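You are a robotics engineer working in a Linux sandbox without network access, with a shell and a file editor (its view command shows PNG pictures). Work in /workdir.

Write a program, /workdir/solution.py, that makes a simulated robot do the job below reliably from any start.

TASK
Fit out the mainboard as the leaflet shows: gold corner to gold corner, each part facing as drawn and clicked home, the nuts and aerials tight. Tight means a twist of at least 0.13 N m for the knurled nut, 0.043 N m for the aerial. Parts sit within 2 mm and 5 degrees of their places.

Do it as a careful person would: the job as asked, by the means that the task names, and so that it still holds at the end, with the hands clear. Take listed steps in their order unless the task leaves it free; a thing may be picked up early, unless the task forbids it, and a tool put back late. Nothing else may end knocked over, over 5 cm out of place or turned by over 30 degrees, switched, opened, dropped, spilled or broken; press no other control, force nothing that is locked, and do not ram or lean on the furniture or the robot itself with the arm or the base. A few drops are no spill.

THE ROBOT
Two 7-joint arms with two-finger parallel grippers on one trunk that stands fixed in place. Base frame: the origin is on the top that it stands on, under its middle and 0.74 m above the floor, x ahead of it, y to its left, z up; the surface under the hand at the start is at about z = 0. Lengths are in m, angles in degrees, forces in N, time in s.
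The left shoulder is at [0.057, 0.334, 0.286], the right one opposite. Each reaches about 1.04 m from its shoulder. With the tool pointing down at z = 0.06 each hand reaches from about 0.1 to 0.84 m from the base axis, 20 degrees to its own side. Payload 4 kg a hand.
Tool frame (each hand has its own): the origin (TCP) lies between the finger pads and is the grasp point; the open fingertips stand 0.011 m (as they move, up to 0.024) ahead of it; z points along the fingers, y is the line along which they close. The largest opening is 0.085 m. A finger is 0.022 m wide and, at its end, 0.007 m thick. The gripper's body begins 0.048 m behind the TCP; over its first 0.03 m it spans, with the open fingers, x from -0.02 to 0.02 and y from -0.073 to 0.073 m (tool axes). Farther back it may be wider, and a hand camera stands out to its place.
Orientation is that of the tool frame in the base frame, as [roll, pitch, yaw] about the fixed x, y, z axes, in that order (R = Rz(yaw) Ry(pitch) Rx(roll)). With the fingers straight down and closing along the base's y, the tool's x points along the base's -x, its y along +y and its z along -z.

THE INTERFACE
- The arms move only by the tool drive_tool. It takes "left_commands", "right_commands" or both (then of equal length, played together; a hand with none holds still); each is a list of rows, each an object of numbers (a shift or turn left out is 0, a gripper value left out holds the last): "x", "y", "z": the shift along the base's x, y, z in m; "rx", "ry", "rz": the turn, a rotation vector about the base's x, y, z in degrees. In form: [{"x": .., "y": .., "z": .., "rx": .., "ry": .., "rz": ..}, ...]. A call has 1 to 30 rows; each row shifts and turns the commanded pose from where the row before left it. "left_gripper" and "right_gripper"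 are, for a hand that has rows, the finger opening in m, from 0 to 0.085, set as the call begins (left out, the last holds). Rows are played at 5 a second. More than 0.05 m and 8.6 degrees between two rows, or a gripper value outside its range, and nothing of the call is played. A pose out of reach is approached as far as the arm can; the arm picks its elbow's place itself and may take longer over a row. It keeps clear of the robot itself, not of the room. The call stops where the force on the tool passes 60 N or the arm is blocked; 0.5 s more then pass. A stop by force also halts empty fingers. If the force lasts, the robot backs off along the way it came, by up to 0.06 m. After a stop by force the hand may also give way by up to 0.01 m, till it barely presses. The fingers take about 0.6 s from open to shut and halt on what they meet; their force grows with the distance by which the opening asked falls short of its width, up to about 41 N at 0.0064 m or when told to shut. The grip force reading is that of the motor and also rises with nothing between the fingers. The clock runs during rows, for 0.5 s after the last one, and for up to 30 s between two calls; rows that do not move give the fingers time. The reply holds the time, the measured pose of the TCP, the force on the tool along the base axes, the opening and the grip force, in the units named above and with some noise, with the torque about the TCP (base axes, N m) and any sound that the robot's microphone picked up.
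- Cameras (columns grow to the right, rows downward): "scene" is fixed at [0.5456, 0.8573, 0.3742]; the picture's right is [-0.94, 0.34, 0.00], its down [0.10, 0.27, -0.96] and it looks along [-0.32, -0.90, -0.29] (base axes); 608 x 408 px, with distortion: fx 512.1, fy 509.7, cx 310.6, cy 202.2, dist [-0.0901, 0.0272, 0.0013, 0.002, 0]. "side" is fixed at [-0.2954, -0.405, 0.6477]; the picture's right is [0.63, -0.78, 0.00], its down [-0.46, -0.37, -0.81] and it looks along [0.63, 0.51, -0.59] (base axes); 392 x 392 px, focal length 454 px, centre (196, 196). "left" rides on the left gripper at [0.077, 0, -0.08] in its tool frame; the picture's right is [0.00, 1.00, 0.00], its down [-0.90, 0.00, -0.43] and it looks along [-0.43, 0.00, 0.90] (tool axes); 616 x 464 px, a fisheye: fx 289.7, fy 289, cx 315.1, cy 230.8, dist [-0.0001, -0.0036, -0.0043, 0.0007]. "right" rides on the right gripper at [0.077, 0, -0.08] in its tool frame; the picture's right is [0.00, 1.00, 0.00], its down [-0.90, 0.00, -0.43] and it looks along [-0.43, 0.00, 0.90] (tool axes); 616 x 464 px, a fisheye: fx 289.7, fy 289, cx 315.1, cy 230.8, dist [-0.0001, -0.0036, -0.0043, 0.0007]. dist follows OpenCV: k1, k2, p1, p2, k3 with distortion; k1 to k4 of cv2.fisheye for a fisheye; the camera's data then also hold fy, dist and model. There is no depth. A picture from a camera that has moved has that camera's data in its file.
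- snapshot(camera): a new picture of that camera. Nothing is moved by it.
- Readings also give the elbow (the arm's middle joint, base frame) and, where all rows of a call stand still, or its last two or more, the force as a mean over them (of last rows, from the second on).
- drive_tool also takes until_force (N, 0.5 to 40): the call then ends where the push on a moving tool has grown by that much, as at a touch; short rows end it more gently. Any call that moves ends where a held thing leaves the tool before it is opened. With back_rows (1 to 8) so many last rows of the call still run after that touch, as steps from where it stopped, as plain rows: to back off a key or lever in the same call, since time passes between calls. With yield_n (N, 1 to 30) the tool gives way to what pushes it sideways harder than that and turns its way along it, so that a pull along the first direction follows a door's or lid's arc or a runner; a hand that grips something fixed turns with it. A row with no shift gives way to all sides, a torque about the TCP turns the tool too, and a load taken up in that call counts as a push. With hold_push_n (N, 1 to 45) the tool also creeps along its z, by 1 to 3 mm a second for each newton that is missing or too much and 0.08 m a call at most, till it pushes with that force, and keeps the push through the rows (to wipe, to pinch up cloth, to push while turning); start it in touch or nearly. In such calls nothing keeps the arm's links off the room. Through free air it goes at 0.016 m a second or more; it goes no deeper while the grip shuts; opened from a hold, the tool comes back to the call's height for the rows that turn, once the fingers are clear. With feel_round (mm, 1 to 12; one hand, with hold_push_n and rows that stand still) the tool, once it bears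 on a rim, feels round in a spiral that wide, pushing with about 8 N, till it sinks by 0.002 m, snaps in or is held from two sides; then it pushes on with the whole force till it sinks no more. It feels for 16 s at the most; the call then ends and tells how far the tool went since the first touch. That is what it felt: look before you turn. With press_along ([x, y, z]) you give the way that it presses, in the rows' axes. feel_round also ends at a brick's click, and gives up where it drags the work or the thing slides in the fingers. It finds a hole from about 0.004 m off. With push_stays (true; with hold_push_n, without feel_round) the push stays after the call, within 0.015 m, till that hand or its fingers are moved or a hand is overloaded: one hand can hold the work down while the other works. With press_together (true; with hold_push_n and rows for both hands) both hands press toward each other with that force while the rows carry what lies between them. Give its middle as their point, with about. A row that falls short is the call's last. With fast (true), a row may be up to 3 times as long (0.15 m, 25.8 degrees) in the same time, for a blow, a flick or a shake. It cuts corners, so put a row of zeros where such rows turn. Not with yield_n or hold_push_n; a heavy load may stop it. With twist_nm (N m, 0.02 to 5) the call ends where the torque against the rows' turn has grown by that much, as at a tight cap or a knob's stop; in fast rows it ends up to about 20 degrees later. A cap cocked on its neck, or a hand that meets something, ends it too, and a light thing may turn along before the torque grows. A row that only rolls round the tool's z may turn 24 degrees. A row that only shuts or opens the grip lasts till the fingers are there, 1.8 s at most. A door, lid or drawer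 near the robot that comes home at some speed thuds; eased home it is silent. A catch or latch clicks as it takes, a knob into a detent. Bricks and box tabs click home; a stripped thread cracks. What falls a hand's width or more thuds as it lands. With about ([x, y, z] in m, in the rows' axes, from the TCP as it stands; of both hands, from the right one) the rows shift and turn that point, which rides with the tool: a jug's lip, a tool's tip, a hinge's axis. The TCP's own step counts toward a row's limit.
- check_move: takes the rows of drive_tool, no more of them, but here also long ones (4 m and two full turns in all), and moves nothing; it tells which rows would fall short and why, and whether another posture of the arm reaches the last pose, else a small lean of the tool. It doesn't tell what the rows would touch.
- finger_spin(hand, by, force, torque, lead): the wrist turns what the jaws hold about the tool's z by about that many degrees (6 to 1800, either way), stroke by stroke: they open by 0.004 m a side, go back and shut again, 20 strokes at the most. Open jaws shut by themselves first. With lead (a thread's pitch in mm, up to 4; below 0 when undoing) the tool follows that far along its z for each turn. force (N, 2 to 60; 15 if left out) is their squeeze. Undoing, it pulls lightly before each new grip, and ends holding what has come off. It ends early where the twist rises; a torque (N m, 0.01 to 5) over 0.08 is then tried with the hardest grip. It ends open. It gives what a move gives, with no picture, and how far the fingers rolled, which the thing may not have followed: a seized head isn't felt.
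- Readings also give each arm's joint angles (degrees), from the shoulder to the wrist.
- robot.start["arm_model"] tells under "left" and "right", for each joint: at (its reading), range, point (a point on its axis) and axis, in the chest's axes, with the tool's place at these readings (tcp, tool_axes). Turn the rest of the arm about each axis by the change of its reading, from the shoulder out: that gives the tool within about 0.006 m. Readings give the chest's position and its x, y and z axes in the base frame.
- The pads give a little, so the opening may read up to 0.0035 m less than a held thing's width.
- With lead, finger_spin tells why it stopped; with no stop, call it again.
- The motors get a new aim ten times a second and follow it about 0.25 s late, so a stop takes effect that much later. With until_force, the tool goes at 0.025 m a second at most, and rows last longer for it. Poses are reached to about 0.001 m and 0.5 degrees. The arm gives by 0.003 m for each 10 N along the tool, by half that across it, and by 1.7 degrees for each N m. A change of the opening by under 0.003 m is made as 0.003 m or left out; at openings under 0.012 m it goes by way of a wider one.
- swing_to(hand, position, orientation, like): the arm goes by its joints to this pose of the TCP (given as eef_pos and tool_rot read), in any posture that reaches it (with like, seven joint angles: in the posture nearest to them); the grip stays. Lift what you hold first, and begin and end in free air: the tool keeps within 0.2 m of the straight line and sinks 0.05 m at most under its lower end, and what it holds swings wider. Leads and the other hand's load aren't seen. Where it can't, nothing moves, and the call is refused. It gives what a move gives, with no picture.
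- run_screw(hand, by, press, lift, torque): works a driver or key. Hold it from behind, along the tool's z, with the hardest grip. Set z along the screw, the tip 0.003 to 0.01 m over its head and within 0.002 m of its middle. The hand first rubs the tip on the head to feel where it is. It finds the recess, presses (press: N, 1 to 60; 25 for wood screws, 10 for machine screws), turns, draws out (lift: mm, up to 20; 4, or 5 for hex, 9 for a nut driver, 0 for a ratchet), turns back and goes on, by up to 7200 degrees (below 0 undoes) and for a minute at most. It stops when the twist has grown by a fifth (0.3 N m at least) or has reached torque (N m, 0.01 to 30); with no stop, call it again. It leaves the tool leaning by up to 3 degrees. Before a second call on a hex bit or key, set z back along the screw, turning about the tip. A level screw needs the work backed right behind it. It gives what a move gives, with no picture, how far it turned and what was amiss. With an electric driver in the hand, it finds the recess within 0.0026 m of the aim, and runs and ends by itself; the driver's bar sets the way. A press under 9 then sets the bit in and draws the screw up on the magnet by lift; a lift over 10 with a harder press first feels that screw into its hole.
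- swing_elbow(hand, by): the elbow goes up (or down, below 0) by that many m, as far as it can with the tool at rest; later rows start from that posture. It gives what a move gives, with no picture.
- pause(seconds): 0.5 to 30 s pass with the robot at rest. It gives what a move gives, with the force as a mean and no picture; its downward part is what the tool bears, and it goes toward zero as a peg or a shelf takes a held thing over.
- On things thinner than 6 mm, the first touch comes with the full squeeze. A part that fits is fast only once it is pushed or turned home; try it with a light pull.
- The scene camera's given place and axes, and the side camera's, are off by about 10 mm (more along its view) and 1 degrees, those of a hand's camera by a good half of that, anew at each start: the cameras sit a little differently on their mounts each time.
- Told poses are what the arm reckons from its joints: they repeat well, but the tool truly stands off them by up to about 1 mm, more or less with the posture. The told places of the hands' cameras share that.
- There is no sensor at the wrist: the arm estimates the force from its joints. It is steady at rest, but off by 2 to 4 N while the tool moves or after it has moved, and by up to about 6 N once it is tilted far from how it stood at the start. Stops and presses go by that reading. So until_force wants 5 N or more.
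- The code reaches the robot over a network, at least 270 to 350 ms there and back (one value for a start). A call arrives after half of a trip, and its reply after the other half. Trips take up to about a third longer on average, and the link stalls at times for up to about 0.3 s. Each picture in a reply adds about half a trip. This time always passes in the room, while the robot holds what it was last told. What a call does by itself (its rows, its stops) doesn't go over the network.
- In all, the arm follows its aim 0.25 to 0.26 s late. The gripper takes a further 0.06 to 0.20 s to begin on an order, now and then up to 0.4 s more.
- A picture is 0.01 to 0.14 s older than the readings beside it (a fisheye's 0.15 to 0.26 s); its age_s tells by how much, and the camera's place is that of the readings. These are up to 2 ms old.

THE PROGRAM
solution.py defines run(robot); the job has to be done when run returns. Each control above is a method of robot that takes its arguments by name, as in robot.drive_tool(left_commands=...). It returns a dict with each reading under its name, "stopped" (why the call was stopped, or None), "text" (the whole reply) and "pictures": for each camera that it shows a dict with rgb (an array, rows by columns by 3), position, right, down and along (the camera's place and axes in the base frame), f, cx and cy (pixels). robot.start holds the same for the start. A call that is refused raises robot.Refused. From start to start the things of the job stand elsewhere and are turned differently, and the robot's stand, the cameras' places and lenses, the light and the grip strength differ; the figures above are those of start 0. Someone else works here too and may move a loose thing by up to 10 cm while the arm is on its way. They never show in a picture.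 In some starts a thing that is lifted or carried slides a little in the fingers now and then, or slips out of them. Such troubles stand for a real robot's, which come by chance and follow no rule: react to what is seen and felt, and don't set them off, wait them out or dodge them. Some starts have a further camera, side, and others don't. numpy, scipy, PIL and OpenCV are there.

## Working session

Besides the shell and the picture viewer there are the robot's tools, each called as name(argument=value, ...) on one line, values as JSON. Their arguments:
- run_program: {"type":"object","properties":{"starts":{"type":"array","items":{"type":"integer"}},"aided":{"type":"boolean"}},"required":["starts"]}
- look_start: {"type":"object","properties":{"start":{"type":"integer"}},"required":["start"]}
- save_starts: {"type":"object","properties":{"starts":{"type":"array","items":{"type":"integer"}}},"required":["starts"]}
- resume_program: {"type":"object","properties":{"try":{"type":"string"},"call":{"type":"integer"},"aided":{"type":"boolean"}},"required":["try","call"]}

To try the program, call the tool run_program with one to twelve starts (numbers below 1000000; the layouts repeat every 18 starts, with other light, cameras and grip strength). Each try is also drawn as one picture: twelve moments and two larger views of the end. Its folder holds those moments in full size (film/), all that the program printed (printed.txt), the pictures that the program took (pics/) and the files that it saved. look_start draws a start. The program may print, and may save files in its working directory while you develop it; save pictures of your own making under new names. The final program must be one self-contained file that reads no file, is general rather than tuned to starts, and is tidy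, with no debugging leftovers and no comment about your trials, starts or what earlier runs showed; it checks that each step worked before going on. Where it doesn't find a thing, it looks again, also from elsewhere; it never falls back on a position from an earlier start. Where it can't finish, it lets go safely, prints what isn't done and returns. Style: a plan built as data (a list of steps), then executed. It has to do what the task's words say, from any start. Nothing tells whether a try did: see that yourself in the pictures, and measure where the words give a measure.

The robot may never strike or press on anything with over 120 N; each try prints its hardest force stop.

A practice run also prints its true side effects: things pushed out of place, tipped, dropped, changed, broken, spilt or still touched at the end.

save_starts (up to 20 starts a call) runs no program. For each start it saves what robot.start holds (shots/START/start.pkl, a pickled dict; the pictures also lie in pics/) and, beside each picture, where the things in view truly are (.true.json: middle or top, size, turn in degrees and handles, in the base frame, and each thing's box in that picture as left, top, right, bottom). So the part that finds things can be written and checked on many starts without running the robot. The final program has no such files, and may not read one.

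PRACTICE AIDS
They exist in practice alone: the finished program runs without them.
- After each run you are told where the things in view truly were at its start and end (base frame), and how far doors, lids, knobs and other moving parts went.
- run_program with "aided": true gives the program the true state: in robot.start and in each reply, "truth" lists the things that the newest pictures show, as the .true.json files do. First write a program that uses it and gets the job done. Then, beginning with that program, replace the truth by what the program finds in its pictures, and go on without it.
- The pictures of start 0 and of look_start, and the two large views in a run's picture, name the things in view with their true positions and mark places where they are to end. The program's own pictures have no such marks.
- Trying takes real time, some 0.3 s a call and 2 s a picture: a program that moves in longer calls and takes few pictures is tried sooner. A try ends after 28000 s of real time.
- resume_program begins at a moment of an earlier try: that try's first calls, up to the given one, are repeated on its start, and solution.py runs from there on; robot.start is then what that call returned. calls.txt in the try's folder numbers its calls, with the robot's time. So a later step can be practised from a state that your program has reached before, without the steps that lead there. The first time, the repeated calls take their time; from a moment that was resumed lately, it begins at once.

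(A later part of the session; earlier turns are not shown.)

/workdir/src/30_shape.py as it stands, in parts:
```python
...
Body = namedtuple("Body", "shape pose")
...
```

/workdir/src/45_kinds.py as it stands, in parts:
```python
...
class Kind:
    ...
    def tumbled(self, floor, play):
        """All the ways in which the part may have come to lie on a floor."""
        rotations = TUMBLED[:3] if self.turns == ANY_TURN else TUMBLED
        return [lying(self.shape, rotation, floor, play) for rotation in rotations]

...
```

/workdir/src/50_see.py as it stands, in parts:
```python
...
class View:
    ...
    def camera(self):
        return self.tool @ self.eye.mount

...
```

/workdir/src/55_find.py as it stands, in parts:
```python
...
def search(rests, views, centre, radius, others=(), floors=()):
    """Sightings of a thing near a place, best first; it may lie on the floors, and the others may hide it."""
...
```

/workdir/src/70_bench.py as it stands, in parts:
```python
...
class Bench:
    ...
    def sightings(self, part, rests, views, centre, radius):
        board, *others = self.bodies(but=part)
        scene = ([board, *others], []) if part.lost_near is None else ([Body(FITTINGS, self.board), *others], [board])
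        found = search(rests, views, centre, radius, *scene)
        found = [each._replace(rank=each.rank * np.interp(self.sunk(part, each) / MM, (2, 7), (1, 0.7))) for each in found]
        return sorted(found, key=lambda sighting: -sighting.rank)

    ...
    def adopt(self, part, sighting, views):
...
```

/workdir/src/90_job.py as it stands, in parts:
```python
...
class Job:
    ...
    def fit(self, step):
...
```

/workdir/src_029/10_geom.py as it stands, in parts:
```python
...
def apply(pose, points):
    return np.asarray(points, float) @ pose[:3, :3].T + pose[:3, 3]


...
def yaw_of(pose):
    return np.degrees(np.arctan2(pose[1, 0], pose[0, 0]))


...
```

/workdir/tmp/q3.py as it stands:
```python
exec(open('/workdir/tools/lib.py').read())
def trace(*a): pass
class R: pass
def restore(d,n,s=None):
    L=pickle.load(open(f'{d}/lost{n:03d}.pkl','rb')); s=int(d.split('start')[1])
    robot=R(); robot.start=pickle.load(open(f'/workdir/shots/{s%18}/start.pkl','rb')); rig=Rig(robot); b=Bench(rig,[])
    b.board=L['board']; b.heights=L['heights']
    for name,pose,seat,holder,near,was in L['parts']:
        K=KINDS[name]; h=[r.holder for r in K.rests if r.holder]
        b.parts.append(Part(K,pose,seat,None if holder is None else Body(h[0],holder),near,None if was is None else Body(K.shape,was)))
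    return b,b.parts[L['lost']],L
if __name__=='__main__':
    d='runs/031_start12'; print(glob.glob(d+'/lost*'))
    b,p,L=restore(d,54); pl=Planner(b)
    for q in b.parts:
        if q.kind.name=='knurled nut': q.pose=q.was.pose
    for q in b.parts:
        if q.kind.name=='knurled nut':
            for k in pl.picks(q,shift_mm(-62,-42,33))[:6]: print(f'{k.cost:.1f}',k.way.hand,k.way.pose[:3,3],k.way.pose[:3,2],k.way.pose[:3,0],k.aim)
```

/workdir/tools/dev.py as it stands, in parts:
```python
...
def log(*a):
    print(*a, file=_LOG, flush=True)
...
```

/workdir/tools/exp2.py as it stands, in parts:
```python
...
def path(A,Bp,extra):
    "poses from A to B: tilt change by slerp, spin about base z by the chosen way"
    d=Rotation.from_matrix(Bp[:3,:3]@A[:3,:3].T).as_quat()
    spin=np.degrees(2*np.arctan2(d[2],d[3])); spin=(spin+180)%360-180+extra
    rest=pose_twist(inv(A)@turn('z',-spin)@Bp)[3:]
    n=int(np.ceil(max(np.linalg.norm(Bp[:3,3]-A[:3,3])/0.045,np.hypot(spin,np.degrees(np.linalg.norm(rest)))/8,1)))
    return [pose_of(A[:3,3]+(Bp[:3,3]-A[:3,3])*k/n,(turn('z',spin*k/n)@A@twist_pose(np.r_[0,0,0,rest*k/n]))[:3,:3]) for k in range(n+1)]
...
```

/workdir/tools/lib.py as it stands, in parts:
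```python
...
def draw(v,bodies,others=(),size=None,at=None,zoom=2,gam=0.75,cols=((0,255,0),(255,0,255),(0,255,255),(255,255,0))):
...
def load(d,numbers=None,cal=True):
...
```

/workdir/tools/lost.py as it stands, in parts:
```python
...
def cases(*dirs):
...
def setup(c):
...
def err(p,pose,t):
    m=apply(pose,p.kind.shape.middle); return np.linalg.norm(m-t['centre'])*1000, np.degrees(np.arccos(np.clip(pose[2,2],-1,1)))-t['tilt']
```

```bash
cd /workdir && cat src/10_geom.py src/20_kin.py src/30_shape.py
```

```text
import itertools
from collections import namedtuple
from contextlib import suppress
from dataclasses import dataclass
from functools import cached_property, lru_cache, partial

import cv2
import numpy as np
from scipy.ndimage import gaussian_filter1d
from scipy.optimize import least_squares
from scipy.spatial.transform import Rotation

MM = 0.001
HANDS = ("left", "right")
OTHER = {"left": "right", "right": "left"}


class Trouble(Exception):
    """A step went wrong in a way that a fresh attempt may put right."""


# ---------------------------------------------------------------- poses (4 x 4, metres)

def shift(x=0.0, y=0.0, z=0.0):
    pose = np.eye(4)
    pose[:3, 3] = x, y, z
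    return pose


def shift_mm(x=0.0, y=0.0, z=0.0):
    return shift(x * MM, y * MM, z * MM)


def turn(axis, degrees):
    pose = np.eye(4)
    i, j = {"x": (1, 2), "y": (2, 0), "z": (0, 1)}[axis]
    c, s = np.cos(np.radians(degrees)), np.sin(np.radians(degrees))
    pose[i, i], pose[i, j], pose[j, i], pose[j, j] = c, -s, s, c
    return pose


def pose_of(position, rotation):
    pose = np.eye(4)
    pose[:3, :3], pose[:3, 3] = rotation, position
    return pose


def inv(pose):
    return pose_of(-pose[:3, :3].T @ pose[:3, 3], pose[:3, :3].T)


def apply(pose, points):
    return np.asarray(points, float) @ pose[:3, :3].T + pose[:3, 3]


def twist_pose(twist):
    """The pose that a shift (m) and a rotation vector (rad) make."""
    return pose_of(twist[:3], cv2.Rodrigues(np.array(twist[3:6], float))[0])


def pose_twist(pose):
    return np.r_[pose[:3, 3], Rotation.from_matrix(pose[:3, :3]).as_rotvec()]


def apart(a, b):
    """Distance (m) and angle (degrees) between two poses."""
    twist = pose_twist(inv(a) @ b)
    return np.linalg.norm(twist[:3]), np.degrees(np.linalg.norm(twist[3:]))


def yaw_of(pose):
    return np.degrees(np.arctan2(pose[1, 0], pose[0, 0]))


def unit(vectors):
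    vectors = np.asarray(vectors, float)
    return vectors / (np.linalg.norm(vectors, axis=-1, keepdims=True) + 1e-12)


def raised(pose, height):
    return shift(z=height) @ pose


def tool_pose(reply, hand):
    rotation = Rotation.from_euler("xyz", reply[hand + "_tool_rot"], degrees=True)
    return pose_of(reply[hand + "_eef_pos"], rotation.as_matrix())


DOWN = turn("y", 180)


# ---------------------------------------------------------------- arm kinematics

# Points of the wrist, the camera and the fingers' links (tool frame), and how far each must keep from an arm's column.
BULGES = np.array([(0, 0, -0.1), (0, 0, -0.2), (0.077, 0, -0.08), (0, 0.05, -0.06), (0, -0.05, -0.06)])
BERTHS = np.array([0.129, 0.149, 0.078, 0.086, 0.086])


class Chain:
    """One arm's joints, to choose postures with the elbow high and no joint near its stop."""

    def __init__(self, start, hand):
        model = start["arm_model"][hand]
        chest = pose_of(start["chest position"], np.array(start["chest axes"]).T)
        self.side = 1 if hand == "left" else -1
        self.zero = np.radians(model["at"])
        self.limits = np.radians(model["range"])
        self.points = apply(chest, model["point"])
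        self.axes = unit(np.array(model["axis"]) @ chest[:3, :3].T)
        self.tool = chest @ pose_of(model["tcp"], Rotation.from_matrix(np.array(model["tool_axes"]).T).as_matrix())
        self.cross = np.array([np.cross(np.eye(3), axis) for axis in self.axes])

    def forward(self, q):
        """Tool rotations and positions, joint points and joint axes for rows of joint angles."""
        rotation, offset = np.tile(np.eye(3), (len(q), 1, 1)), np.zeros((len(q), 3))
        points, axes = [], []
        for k, cross in enumerate(self.cross):
            points.append(rotation @ self.points[k] + offset)
            axes.append(rotation @ self.axes[k])
            angle = (q[:, k] - self.zero[k])[:, None, None]
            rotation = rotation @ (np.eye(3) + np.sin(angle) * cross + (1 - np.cos(angle)) * (cross @ cross))
            offset = points[k] - rotation @ self.points[k]
        return (rotation @ self.tool[:3, :3], rotation @ self.tool[:3, 3] + offset,
                np.stack(points, 1), np.stack(axes, 1))

    def solve(self, targets, seeds, rounds=25):
        """Joint angles that reach the target (or each its own target) from the seeds, and which got there."""
        q = np.array(seeds, float)
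        freedom = np.array([1, 1, 0.15, 1, 1, 1, 1])
        for _ in range(rounds):
            rotation, position, points, axes = self.forward(q)
            spin = Rotation.from_matrix(targets[..., :3, :3] @ rotation.transpose(0, 2, 1)).as_rotvec()
            error = np.c_[targets[..., :3, 3] - position, 0.3 * spin]
            miss = np.linalg.norm(error, axis=1)
            if miss.max() < 3e-4:
                break
            jac = np.concatenate([np.cross(axes, position[:, None] - points), 0.3 * axes], 2) * freedom[:, None]
            gram = jac.transpose(0, 2, 1) @ jac + 2e-4 * np.eye(6)
            step = (jac @ np.linalg.solve(gram, error[..., None]))[..., 0] * freedom
            q += step / np.maximum(1, np.abs(step).max(1, keepdims=True) / 0.6)
        return q, miss < 1e-3

    def strain(self, q):
        """How awkward postures are; infinite where they are not to be used."""
        margin = np.degrees(np.minimum(q - self.limits[:, 0], self.limits[:, 1] - q))
        rotation, tool, points, _ = self.forward(q)
        elbow, bulges = points[:, 3], BULGES @ rotation.transpose(0, 2, 1) + tool[:, None]
        room = np.min([np.linalg.norm(bulges[..., :2] - self.points[1, :2] * [1, side], axis=2) - BERTHS for side in (1, -1)], (0, 2))
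        cost = (np.clip(1 - margin / [22, 22, 22, 22, 22, 22, 70], 0, None) ** 2).sum(1) * 3
        cost += np.clip(0.58 - elbow[:, 2], 0, None) * 4 + np.clip(0.22 - self.side * elbow[:, 1], 0, None) * 8
        cost += np.clip(1 - np.abs(np.degrees(q[:, 5])) / 20, 0, None) + 0.5 * (q[:, 5] < 0)
        cost += np.clip(1 - np.degrees(q[:, 3]) / 35, 0, None) * 3 + np.clip(-3 * self.side * tool[:, 1], 0, None)
        cost += np.clip(1 - room / 0.035, 0, None) * 4
        return np.where((margin.min(1) > 3) & (elbow[:, 2] > 0.27) & (room > -0.005), cost, np.inf)

    def postures(self, poses):
        """For each tool pose the easiest posture and its strain."""
        poses = np.array(poses).reshape(-1, 4, 4)
        reach = poses[:, :3, 3] - 0.25 * poses[:, :3, 2] - self.points[1]
        swivels = np.radians([40, 15, -15, -40])
        seeds = np.array([[-0.7 * swivel, 0.6, swivel, 1.7, -0.5 * swivel, 1.0, spin]
                          for swivel in swivels for spin in (-1.5, 1.5)])
        seeds = seeds + np.outer(np.arctan2(reach[:, 1], reach[:, 0]) * self.axes[0][2], np.eye(7)[0])[:, None]
        q, reached = self.solve(np.repeat(poses, seeds.shape[1], 0), seeds.reshape(-1, 7), 15)
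        q = (q + np.pi) % (2 * np.pi) - np.pi
        strains = np.where(reached, self.strain(q), np.inf).reshape(len(poses), -1)
        return q.reshape(len(poses), -1, 7)[np.arange(len(poses)), strains.argmin(1)], strains.min(1)

    def follow(self, q, poses):
        """The posture after passing through the poses."""
        for pose in poses:
            q = self.solve(pose, [q], 4)[0][0]
        return q


# ---------------------------------------------------------------- shapes made of convex prisms

# A colour is one or two bands. A band runs between two chromas (red over green, green over blue;
# logarithms, with the table's wood at zero) and has a width, a range of lightness (a logarithm, the
# wood again at zero) and a weight.
NEUTRAL = np.float32([-0.15, -0.23])
PLAIN = (-0.19, -0.29, -0.11, -0.18, 0.05)
BLUES = [(-0.32, -0.62, -1.00, -0.95, 0.13, -2.0, 0.2, 1), (-0.18, -0.48, -0.50, -0.65, 0.09, -3.0, -0.3, 0.9)]
COLOURS = {
    "wood": [(-0.02, -0.03, 0.10, 0.12, 0.05, -1.2, 0.6, 1)],
    "grey": [(*PLAIN, -1.4, 0.1, 1), (-0.11, -0.18, 0.00, -0.03, 0.05, -1.8, -0.8, 0.7)],
    "black": [(*PLAIN, -3.0, -0.5, 1), (-0.20, -0.28, 0.05, 0.05, 0.08, -3.0, -1.1, 1)],
    "white": [(*PLAIN, -0.4, 1.0, 1), (-0.11, -0.18, -0.03, -0.06, 0.05, -0.8, -0.2, 0.5)],
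    "metal": [(*PLAIN, -1.3, 1.0, 1), (-0.11, -0.18, 0.00, -0.02, 0.04, -1.2, -0.4, 0.6)],
    "shiny": [(*PLAIN, -1.3, 1.0, 1), (-0.02, -0.03, 0.06, 0.10, 0.05, -0.9, -0.35, 1)],
    "mirror": [(*PLAIN, -1.2, 1.0, 1), (-0.11, -0.20, 0.12, -0.12, 0.06, -1.2, -0.3, 1)],
    "dull": [(-0.12, -0.28, 0.04, 0.04, 0.08, -3.0, -0.2, 1)],
    "any": [(-0.30, -0.45, 0.05, 0.05, 0.40, -3.0, 1.0, 0.75)],
    "green": [(-0.33, -0.10, -1.10, 0.08, 0.10, -2.0, 0.2, 1)],
    "teal": [(-0.30, -0.15, -1.00, -0.10, 0.10, -2.0, 0.1, 1)],
    "blue": BLUES,
    "navy": BLUES,
    "red": [(0.30, -0.22, 1.10, -0.05, 0.11, -2.0, 0.3, 1)],
    "orange": [(0.26, 0.16, 0.66, 0.76, 0.10, -1.5, 0.4, 1)],
    "gold": [(-0.02, 0.28, 0.25, 1.20, 0.09, -1.3, 0.5, 1)],
}
COLOUR_TABLE = np.float32([(bands[0], bands[-1]) for bands in COLOURS.values()])
WOOD, SHINY = (list(COLOURS).index(name) for name in ("wood", "shiny"))

SPREAD = np.arange(1, 65) * 0.618034 % 1
DIRECTIONS = np.array([(np.cos(2.39996 * k) * np.sqrt(1 - z * z), np.sin(2.39996 * k) * np.sqrt(1 - z * z), z)
                       for k, z in enumerate(np.linspace(-0.996, 0.996, 260))])

Prism = namedtuple("Prism", "outline low high colour axis sharp")
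Edges = namedtuple("Edges", "points tangents first second colours")
Skin = namedtuple("Skin", "points normals colours")
Body = namedtuple("Body", "shape pose")


def prism(outline, extent, colour, axis=2, sharp=True):
    """A convex outline (mm, in the two axes that follow the given one) drawn out along an axis."""
    outline = np.array(outline, float)
    (ax, ay), (bx, by) = outline[1] - outline[0], outline[2] - outline[1]
    outline = outline if ax * by > ay * bx else outline[::-1]
    return Prism(outline * MM, min(extent) * MM, max(extent) * MM, list(COLOURS).index(colour), axis, sharp)


def box(x, y, z, colour, sharp=True):
    return prism([(x[0], y[0]), (x[1], y[0]), (x[1], y[1]), (x[0], y[1])], z, colour, sharp=sharp)


def span(middle, size):
    return middle - size / 2, middle + size / 2


def rod(middle, radius, extent, colour, axis=2, sharp=True):
    angles = np.arange(16) * np.pi / 8
    return prism(middle + 1.006 * radius * np.c_[np.cos(angles), np.sin(angles)], extent, colour, axis, sharp)


def walls(x, y, z, thickness, colour):
    return [box((x[0], x[0] + thickness), y, z, colour), box((x[1] - thickness, x[1]), y, z, colour),
            box(x, (y[0], y[0] + thickness), z, colour), box(x, (y[1] - thickness, y[1]), z, colour)]


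def spaced(start, end, spacing):
    """Evenly spaced points between two ends, half a step away from each."""
    count = max(1, int(round(np.linalg.norm(np.subtract(end, start)) / spacing)))
    return start + np.multiply.outer((np.arange(count) + 0.5) / count, np.subtract(end, start))


def select(samples, rows):
    return type(samples)(*(column[rows] for column in samples))


def prism_samples(solid, spacing):
    """The corners, bounding planes, edge samples and skin samples of one prism."""
    outline, up = solid.outline, np.array([0.0, 0.0, 1.0])
    along = unit(np.roll(outline, -1, 0) - outline)
    sides = np.c_[along[:, 1], -along[:, 0], np.zeros(len(outline))]
    below, above = (np.c_[outline, np.full(len(outline), z)] for z in (solid.low, solid.high))
    normals = np.r_[sides, [-up, up]]
    offsets = np.r_[(sides * below).sum(1), -solid.low, solid.high]
    edges, skin = [], []
    for k, side in enumerate(sides):
        after = (k + 1) % len(sides)
        lines = [(below[k], below[after], -up), (above[k], above[after], up), (below[k], above[k], sides[k - 1])]
        for start, end, other in lines:
            if solid.sharp and np.linalg.norm(end - start) > 1.05 * MM:
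                edges += [(point, unit(end - start), side, other) for point in spaced(start, end, spacing)]
        for foot in spaced(below[k], below[after], spacing):
            skin += [(point, side) for point in spaced(foot, foot + up * (solid.high - solid.low), spacing)]
    for xy in itertools.product(*(spaced(low, high, spacing) for low, high in zip(outline.min(0), outline.max(0)))):
        if (sides[:, :2] @ xy < offsets[:-2]).all():
            skin += [((*xy, solid.low), -up), ((*xy, solid.high), up)]
    order = np.roll([0, 1, 2], solid.axis + 1)
    return (np.r_[below, above][:, order], np.c_[normals[:, order], offsets],
            np.array(edges).reshape(-1, 4, 3)[..., order], np.array(skin)[..., order])


class Shape:
    """A rigid thing's geometry: planes for sight lines and clearances, samples to match with pictures."""

    def __init__(self, solids, spacing):
        corners, planes, edges, skin = zip(*(prism_samples(solid, spacing * MM) for solid in solids))
        colours = np.array([solid.colour for solid in solids])
        self.solids, self.spacing, self.blocks = solids, spacing, corners
        self.corners, self.planes = np.concatenate(corners), np.concatenate(planes)
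        self.firsts = np.cumsum([0] + [len(group) for group in planes[:-1]])
        self.middle = (self.corners.min(0) + self.corners.max(0)) / 2
        self.size = np.ptp(self.corners, axis=0)
        self.radius = np.linalg.norm(self.size) / 2
        owners = np.repeat(np.arange(len(solids)), [len(group) for group in edges])
        self.edges = Edges(*np.concatenate(edges).transpose(1, 0, 2), colours[owners])
        depths = self.depths(self.edges.points)
        depths[np.arange(len(owners)), owners] = 1
        seam = (depths < 1e-5) & (colours == colours[owners][:, None])
        self.edges = select(self.edges, ~seam.any(1) & (depths.min(1) > -1e-5))
        self.skin = Skin(*np.concatenate(skin).transpose(1, 0, 2), np.repeat(colours, [len(group) for group in skin]))
        self.skin = select(self.skin, self.depths(self.skin.points + 0.1 * MM * self.skin.normals).min(1) > 0)
        self.cloud = np.r_[self.corners, self.edges.points, self.skin.points]
        self.sparse = np.r_[self.corners, self.skin.points[::1 + len(self.skin.points) // 400]]
        self.halo = np.clip(0.12 * np.median(self.size), 3 * MM, 12 * MM)

    @cached_property
    def sketches(self):
        """For each of the directions: some skin points in sight, then some points just outside the outline."""
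        skin, edges, points, colours = self.skin, self.edges, [], []
        for sight in DIRECTIONS:
            eye = self.middle + 0.4 * sight
            inside = np.flatnonzero((skin.normals @ sight > 0.05) & (skin.colours != SHINY))
            inside = inside[~self.hides(eye, skin.points[inside] + 0.2 * MM * sight)]
            areas = skin.normals[inside] @ sight
            odds = np.cumsum(areas / np.sqrt(np.bincount(skin.colours[inside], areas)[skin.colours[inside]]))
            inside = inside[np.searchsorted(odds, SPREAD * odds[-1])]
            outward = unit(np.cross(edges.tangents, sight))
            outward *= np.sign((outward * (edges.first + edges.second)).sum(1, keepdims=True))
            around = edges.points + self.halo * outward
            outside = np.flatnonzero((edges.first @ sight > 0) != (edges.second @ sight > 0))
            outside = outside[~self.hides(eye, 2 * around[outside] - 0.5 * self.halo * outward[outside] - eye)]
            outside = outside[(SPREAD * len(outside)).astype(int)]
            points.append([skin.points[inside], around[outside]])
            colours.append([skin.colours[inside], edges.colours[outside]])
        return np.float32(points), np.array(colours)

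    def depths(self, points):
        """How far each point lies outside each prism (negative inside)."""
        return np.maximum.reduceat(points @ self.planes[:, :3].T - self.planes[:, 3], self.firsts, axis=-1)

    def hides(self, eye, points):
        """Whether the sight line from the eye to each point passes through the shape."""
        near = (self.planes[:, :3] @ eye - self.planes[:, 3] + 0.04 * MM).astype(np.float32)
        far = (points @ self.planes[:, :3].T - self.planes[:, 3] + 0.04 * MM).astype(np.float32)
        crossing = near / (near - far + np.float32(1e-12))
        enter = np.where(near > 0, np.where(far < 0, crossing, 2), 0)
        leave = np.where((near <= 0) & (far > 0), crossing, 1)
        return (np.maximum.reduceat(enter, self.firsts, axis=1) < np.minimum.reduceat(leave, self.firsts, axis=1)).any(1)


def middle_of(body):
    return apply(body.pose, body.shape.middle)


def finger_reach(opening):
    """How far the fingertips stand ahead of the TCP at an opening (both in mm)."""
    return np.sqrt(57.5 ** 2 - (opening / 2 - 5.7) ** 2) - 33.5


@lru_cache(maxsize=None)
def gripper_shape(opening, with_camera=True):
    """The gripper in its tool frame, at an opening in whole mm."""
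    gap, tip = opening / 2, finger_reach(opening)
    solids = [box((-38, 38), (-45, 45), (-200, -64), "black")]
    for side in (-1, 1):
        back = [(gap, tip - 6), (gap + 13, tip - 6), (gap + 15, tip - 36), (gap, tip - 36)]
        link = [(gap + 1, tip - 36), (gap + 16, tip - 35), (gap + 33, tip - 47), (gap + 33, tip - 58), (gap + 1, tip - 50)]
        crank = [(gap + 1, tip - 44), (gap + 33, tip - 50), (max(64, gap + 33), -58), (64, -80), (6, -80), (5, -62)]
        solids += [box((-11, 11), (side * gap, side * (gap + 7)), (tip - 37.5, tip), "black")]
        solids += [prism(cv2.convexHull(np.float32(outline) * np.float32([side, 1]))[:, 0], span(0, width), "black", 0)
                   for outline, width in ((back, 15), (link, 27), (crank, 39))]
    if with_camera:
        solids.append(box((38, 98), (-21, 21), (-112, -64), "black"))
    return Shape(solids, 6)


def gripper(pose, opening, with_camera=True):
    return Body(gripper_shape(int(round(opening / MM)), with_camera), pose)
```

View /workdir/tmp/a.png

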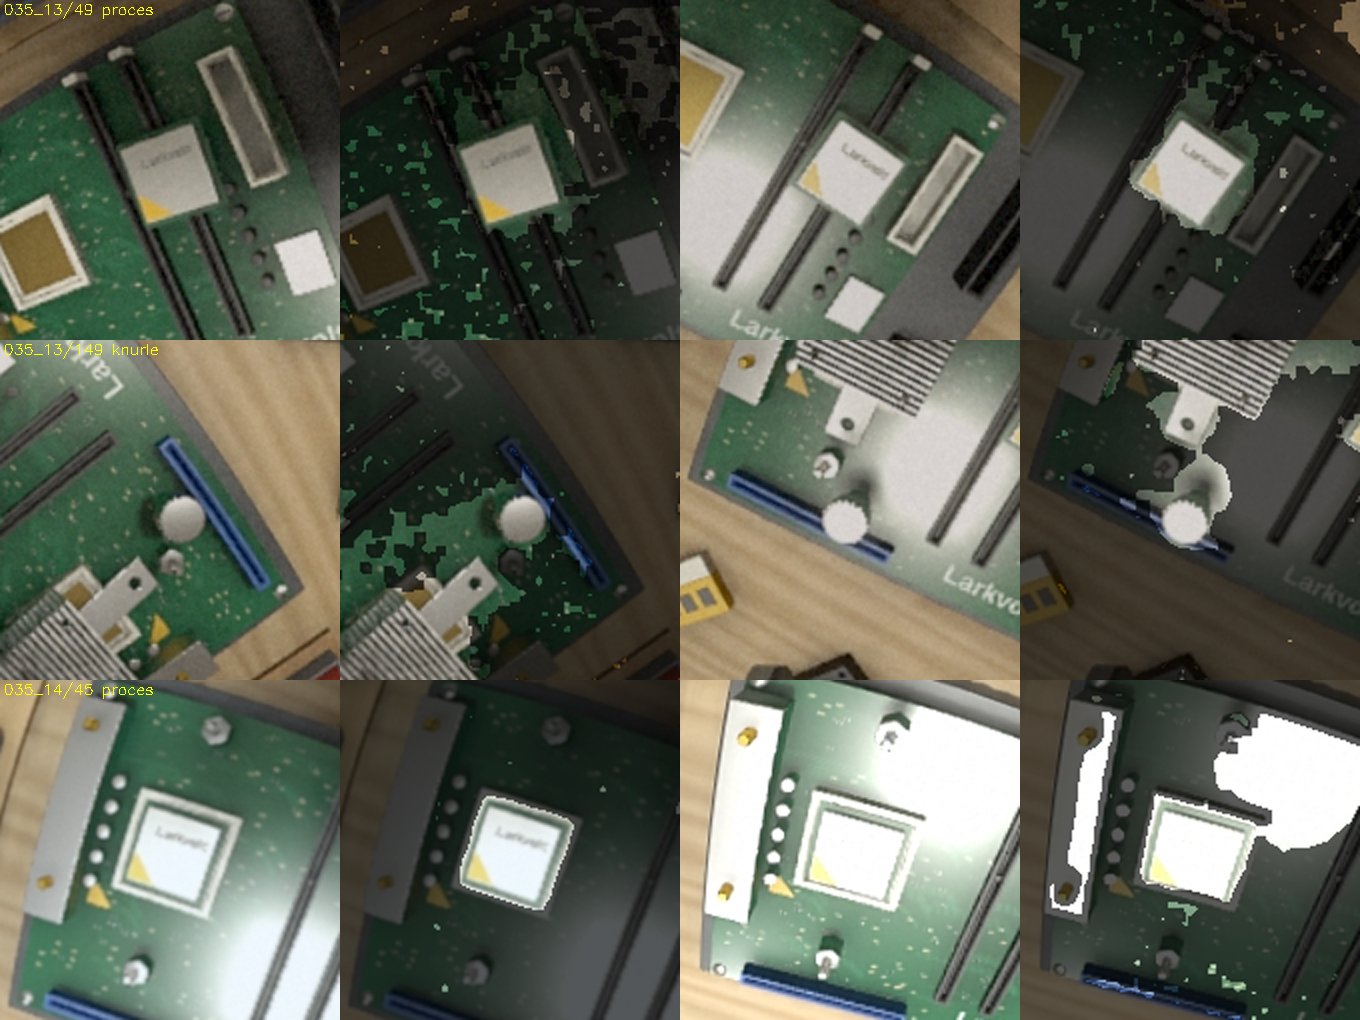

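```bash
cd /workdir && python3 - <<'E'
import glob,re
for f in sorted(glob.glob('runs/0[23]*/log.txt')):
    if '035_' in f: continue
    L=open(f).read().split('\n')
    step=None
    for i,l in enumerate(L):
        if l.startswith('STEP'): step=re.search(r"kind='(.*?)'",l); step=step and step[1]
        if l.startswith('TROUBLE') and ('left the tool' in l or 'not in the fingers' in l):
            prev=[x for x in L[max(0,i-6):i] if x.startswith('    ')][-2:]
            print(f[5:-8],step,l[8:40],'|',' || '.join(re.sub(r' q\[.*?\]','',x.strip())[:75] for x in prev))
E
```

```text
024_start18 aerial the right arm was stopped on its | 2019 drive r n6  p[376.9 -64.7 100.4] Fz1.1 w12.0 || 2022 drive r n12  p[248.2  86.5 210.3] Fz2.8 w0.0 heard: thud|stopped in ro
029_start19 heat sink the left arm was stopped on its  | 673 drive l n6  p[ 203.3 -264.2   62.8] Fz-3.7 w54.0 || 675 drive l n16  p[ 203.8 -264.   190.9] Fz0.6 w1.2 stopped in row 4 (left 
029_start19 aerial the left arm was stopped on its  | 2332 drive l n6  p[442.4 170.4 104.8] Fz-2.8 w12.0 || 2336 drive l n14  p[153.  -29.  209.9] Fz-0.8 w0.0 heard: thud, thud|stoppe
031_start11 knurled nut stopped in row 9 (right hand): t | 707 drive r n1 {'right_gripper': 0.0} p[ 244.3 -115.3   25.6] Fz0.9 w12.8 || 709 drive r n6  p[ 244.2 -115.9   55.2] Fz-0.8 w12.8
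031_start11 fan stopped in row 10 (right hand):  | 1430 drive r n1 {'right_gripper': 0.0} p[ 438.7 -175.6   23.2] Fz1.5 w50.0 || 1432 drive r n6  p[ 438.4 -175.9   53.4] Fz-0.3 w50.0
031_start11 drive stopped in row 7 (left hand): th | 1997 drive l n2  p[278.5 310.1 102.9] Fz-0.5 w24.4 || 1998 drive l n1 {'left_gripper': 0.0} p[278.5 310.1 102.9] Fz-0.4 w6.8
034_start12 knurled nut stopped in row 7 (right hand): t | 1124 drive r n2  p[476.5 191.9  59.6] Fz-1.6 w12.0 || 1126 drive r n2  p[476.8 191.9  61. ] Fz-1.7 w12.0
034_start17 knurled nut stopped in row 15 (left hand): t | 787 drive r n6  p[ 313.3 -207.7  330.2] Fz-1.9 w22.8 || 792 swing r n0  p[ 300.2 -560.3  360.3] Fz-1.5 w22.8
```

```bash
cd /workdir && cat > tools/ev.py <<'E'
"offline check of finding dropped parts: python3 tools/ev.py glob [case numbers]"
exec(open('/workdir/tools/lost.py').read())
import multiprocessing as mp
cv2.setNumThreads(1)
C=cases(*sorted(sum((glob.glob('runs/'+g) for g in sys.argv[1].split(',')),[])))
def one(k):
    c=C[k]; t0=time.process_time()
    b,p,L,A,K,t,V=setup(c); kind=p.kind; T=np.array(t['centre'])
    rests=anyhow(kind) if 'anyhow' in globals() else kind.tumbled(0, (2, 3)) + [rest for floor in (0.008, 0.019, 0.032) for rest in kind.tumbled(floor, (6, 14))]
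    point=np.r_[p.lost_near[:2],0.02]
    G=b.sightings(p,rests,A[:4],point,0.15)
    def d(s): return np.linalg.norm((apply(s.fit.pose,kind.shape.middle)-T)[:2])*1000
    good=[i for i,s in enumerate(G) if d(s)<15]
    out=f"{k:2d} {c['name']:18s} z{T[2]*1000:3.0f} t{t['tilt']:4.0f} | "+(f"#{good[0]} r{G[good[0]].rank:.2f} e%4.1f %4.0f"%err(p,G[good[0]].fit.pose,t) if good else 'MISS               ')+f" other {max([s.rank for s in G if d(s)>=15],default=0):.2f}"
    near=[vs for vs in K if np.linalg.norm((np.mean([v.tool[:3,3] for v in vs],0)-T)[:2])<0.06]
    if near:
        S=b.sightings(p,rests,near[0]+A[:4],apply(G[good[0]].fit.pose,kind.shape.middle) if good else T,0.025)
        if S:
            b.adopt(p,S[0],near[0]); out+=f" | close r{S[0].rank:.2f} e%4.1f %4.0f"%err(p,p.pose,t)+f" yaw {(yaw_of(p.pose)-t['yaw']+180)%360-180:4.0f}"
            alt=[s for s in S if max(abs(np.array(err(p,s.fit.pose,t)))/[4,12])<1]
            out+=f" (true r{alt[0].rank:.2f})" if alt else " (true none)"
            pickle.dump(p.pose,open(f'tmp/ev{k}.pkl','wb'))
    return out+f" {time.process_time()-t0:.0f}s"
if __name__=='__main__':
    with mp.Pool(2) as P:
        for o in P.imap(one,list(map(int,sys.argv[2:])) or range(len(C))): print(o,flush=True)
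E
export OMP_NUM_THREADS=1 OPENBLAS_NUM_THREADS=1; time python3 tools/ev.py '035_*'
```

```text
 0 035_12/47 proces   z 10 t   3 | #0 r0.55 e 1.2    2 other 0.26 | close r0.56 e 1.0   -3 yaw    1 (true r0.56) 8s
 1 035_12/91 heat s   z 46 t  17 | #0 r0.61 e 1.7   -1 other 0.39 | close r0.53 e 3.0  -11 yaw    0 (true r0.53) 10s
 2 035_12/105 knurle  z  9 t  78 | #0 r0.52 e 0.9    2 other 0.37 | close r0.54 e 1.3    1 yaw -135 (true r0.54) 10s
 3 035_12/114 knurle  z  9 t  78 | #0 r0.45 e 1.2    3 other 0.30 | close r0.48 e 1.0   -3 yaw -140 (true r0.48) 8s
 4 035_12/153 fan     z 50 t  73 | #0 r0.60 e 0.4    1 other 0.22 | close r0.44 e 6.4   22 yaw -178 (true none) 8s
 5 035_12/192 memory  z 29 t  90 | #0 r0.54 e 0.5    7 other 0.28 | close r0.55 e 0.4    6 yaw -106 (true r0.55) 11s
 6 035_12/201 memory  z 25 t  72 | #0 r0.49 e 0.9    5 other 0.30 | close r0.54 e 1.1   -2 yaw    1 (true r0.54) 10s
 7 035_13/49 proces   z 28 t   1 | #6 r0.32 e 7.5   49 other 0.39 | close r0.33 e20.1   83 yaw  -12 (true none) 7s
 8 035_13/101 heat s  z 46 t  11 | #0 r0.40 e22.7   51 other 0.31 | close r0.47 e 5.9   15 yaw    5 (true none) 8s
 9 035_13/149 knurle  z 32 t   0 | #0 r0.51 e27.1  174 other 0.49 | close r0.51 e26.5  171 yaw  154 (true none) 7s
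10 035_13/162 knurle  z 32 t   0 | MISS                other 0.55 | close r0.42 e33.2  136 yaw   90 (true none) 7s
11 035_13/266 fan     z  8 t   0 | #0 r0.55 e 1.1    1 other 0.40 | close r0.64 e 0.8    0 yaw  -90 (true r0.64) 8s
12 035_14/45 proces   z 25 t   0 | #5 r0.23 e26.4  161 other 0.34 4s
13 035_14/96 heat s   z 19 t   0 | #0 r0.61 e 1.2    1 other 0.40 | close r0.63 e 0.9    0 yaw    0 (true r0.63) 9s
14 035_14/109 knurle  z  9 t  78 | #0 r0.48 e 0.6    6 other 0.28 | close r0.48 e 0.4    3 yaw  107 (true r0.48) 9s
15 035_14/118 knurle  z  9 t  78 | #0 r0.50 e 0.8    0 other 0.22 | close r0.51 e 2.2    1 yaw -135 (true r0.51) 9s
16 035_14/143 fan     z 37 t   8 | #0 r0.57 e 0.9   -1 other 0.44 | close r0.49 e 0.8   -1 yaw  -91 (true r0.49) 10s
17 035_14/156 memory  z 25 t  69 | #0 r0.55 e 1.2   11 other 0.24 | close r0.50 e 1.2   15 yaw  -12 (true none) 16s
18 035_14/165 memory  z 28 t  83 | #0 r0.56 e 0.2    3 other 0.37 | close r0.49 e 0.5   -6 yaw    1 (true r0.49) 12s
19 035_14/183 memory  z  4 t  90 | #0 r0.65 e 1.2    2 other 0.50 | close r0.64 e 1.3    0 yaw  103 (true r0.64) 11s
20 035_14/252 power   z 11 t 107 | #0 r0.65 e 1.4    5 other 0.26 | close r0.61 e 1.5    7 yaw   -2 (true r0.61) 10s
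21 035_14/267 graphi  z 16 t  68 | #0 r0.47 e10.8   31 other 0.39 | close r0.45 e 4.5   11 yaw    1 (true none) 10s
22 035_15/45 proces   z 21 t   0 | #0 r0.52 e 0.4    2 other 0.00 | close r0.55 e 0.4    0 yaw   -0 (true r0.55) 9s
23 035_15/54 proces   z  3 t   0 | #0 r0.55 e 0.4    4 other 0.29 | close r0.60 e 0.4    0 yaw    0 (true r0.60) 9s
24 035_15/97 heat s   z 19 t   0 | #0 r0.57 e 1.3    0 other 0.27 | close r0.60 e 0.5    0 yaw    0 (true r0.60) 8s
25 035_15/112 knurle  z 32 t 180 | #0 r0.58 e 8.7   -8 other 0.31 | close r0.53 e 9.3   -9 yaw    6 (true none) 10s
26 035_15/139 knurle  z 10 t  90 | #0 r0.56 e 1.5    0 other 0.31 | close r0.58 e 1.4   -0 yaw   90 (true r0.58) 10s
27 035_15/171 knurle  z 17 t  78 | #0 r0.44 e36.9  -49 other 0.42 | close r0.41 e36.9   31 yaw  102 (true none) 8s
28 035_15/243 fan     z  8 t   0 | #0 r0.64 e 2.2  179 other 0.34 | close r0.64 e 1.5  180 yaw  180 (true r0.59) 7s
29 035_15/270 fan     z  8 t 180 | #0 r0.83 e 1.8   -1 other 0.61 | close r0.80 e 1.4   -0 yaw   90 (true r0.80) 9s
30 035_15/285 memory  z 31 t  80 | #0 r0.68 e 1.1   -1 other 0.27 | close r0.64 e 0.9   -1 yaw   -1 (true r0.64) 15s
31 035_15/300 memory  z 23 t   7 | #0 r0.52 e 2.9    8 other 0.37 | close r0.49 e 1.6    2 yaw    0 (true r0.49) 12s
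32 035_15/315 power   z 30 t  98 | #0 r0.64 e 1.1    5 other 0.24 | close r0.61 e 0.8    5 yaw   15 (true r0.61) 12s
33 035_15/330 graphi  z 15 t  87 | #0 r0.75 e 1.1   -0 other 0.35 | close r0.70 e 1.4    3 yaw    0 (true r0.70) 12s
real	2m49.369s
user	5m25.433s
sys	0m1.977s
```

```bash
cd /workdir && cat > tools/sh.py <<'E'
"show found poses: python3 tools/sh.py glob cases"
exec(open('/workdir/tools/lost.py').read())
C=cases(*sorted(sum((glob.glob('runs/'+g) for g in sys.argv[1].split(',')),[]))); ims=[]
for k in map(int,sys.argv[2:]):
    c=C[k]; b,p,L,A,K,t,V=setup(c); T=np.array(t['centre'])
    near=[vs for vs in K if np.linalg.norm((np.mean([v.tool[:3,3] for v in vs],0)-T)[:2])<0.06]
    pose=pickle.load(open(f'tmp/ev{k}.pkl','rb')) if os.path.exists(f'tmp/ev{k}.pkl') else None
    row=[]
    for v in (A[:4]+(near[0] if near else A[:2]))[:6]:
        px=int(np.clip(2.6*max(p.kind.shape.radius,0.025)*290/np.linalg.norm(v.camera[:3,3]-T),60,400))
        im=draw(v,[Body(p.kind.shape,pose)] if pose is not None else [],size=px,at=T,zoom=4); row.append(cv2.resize(im,(250,250),interpolation=cv2.INTER_AREA))
    cv2.putText(row[0],f"{k} "+c['name'],(3,14),0,0.5,(0,255,255),1); ims.append(np.hstack(row))
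cv2.imwrite('tmp/a.png',np.vstack(ims))
E
python3 tools/sh.py '035_*' 8 9 10 25 27
```

```text
(no output)
```

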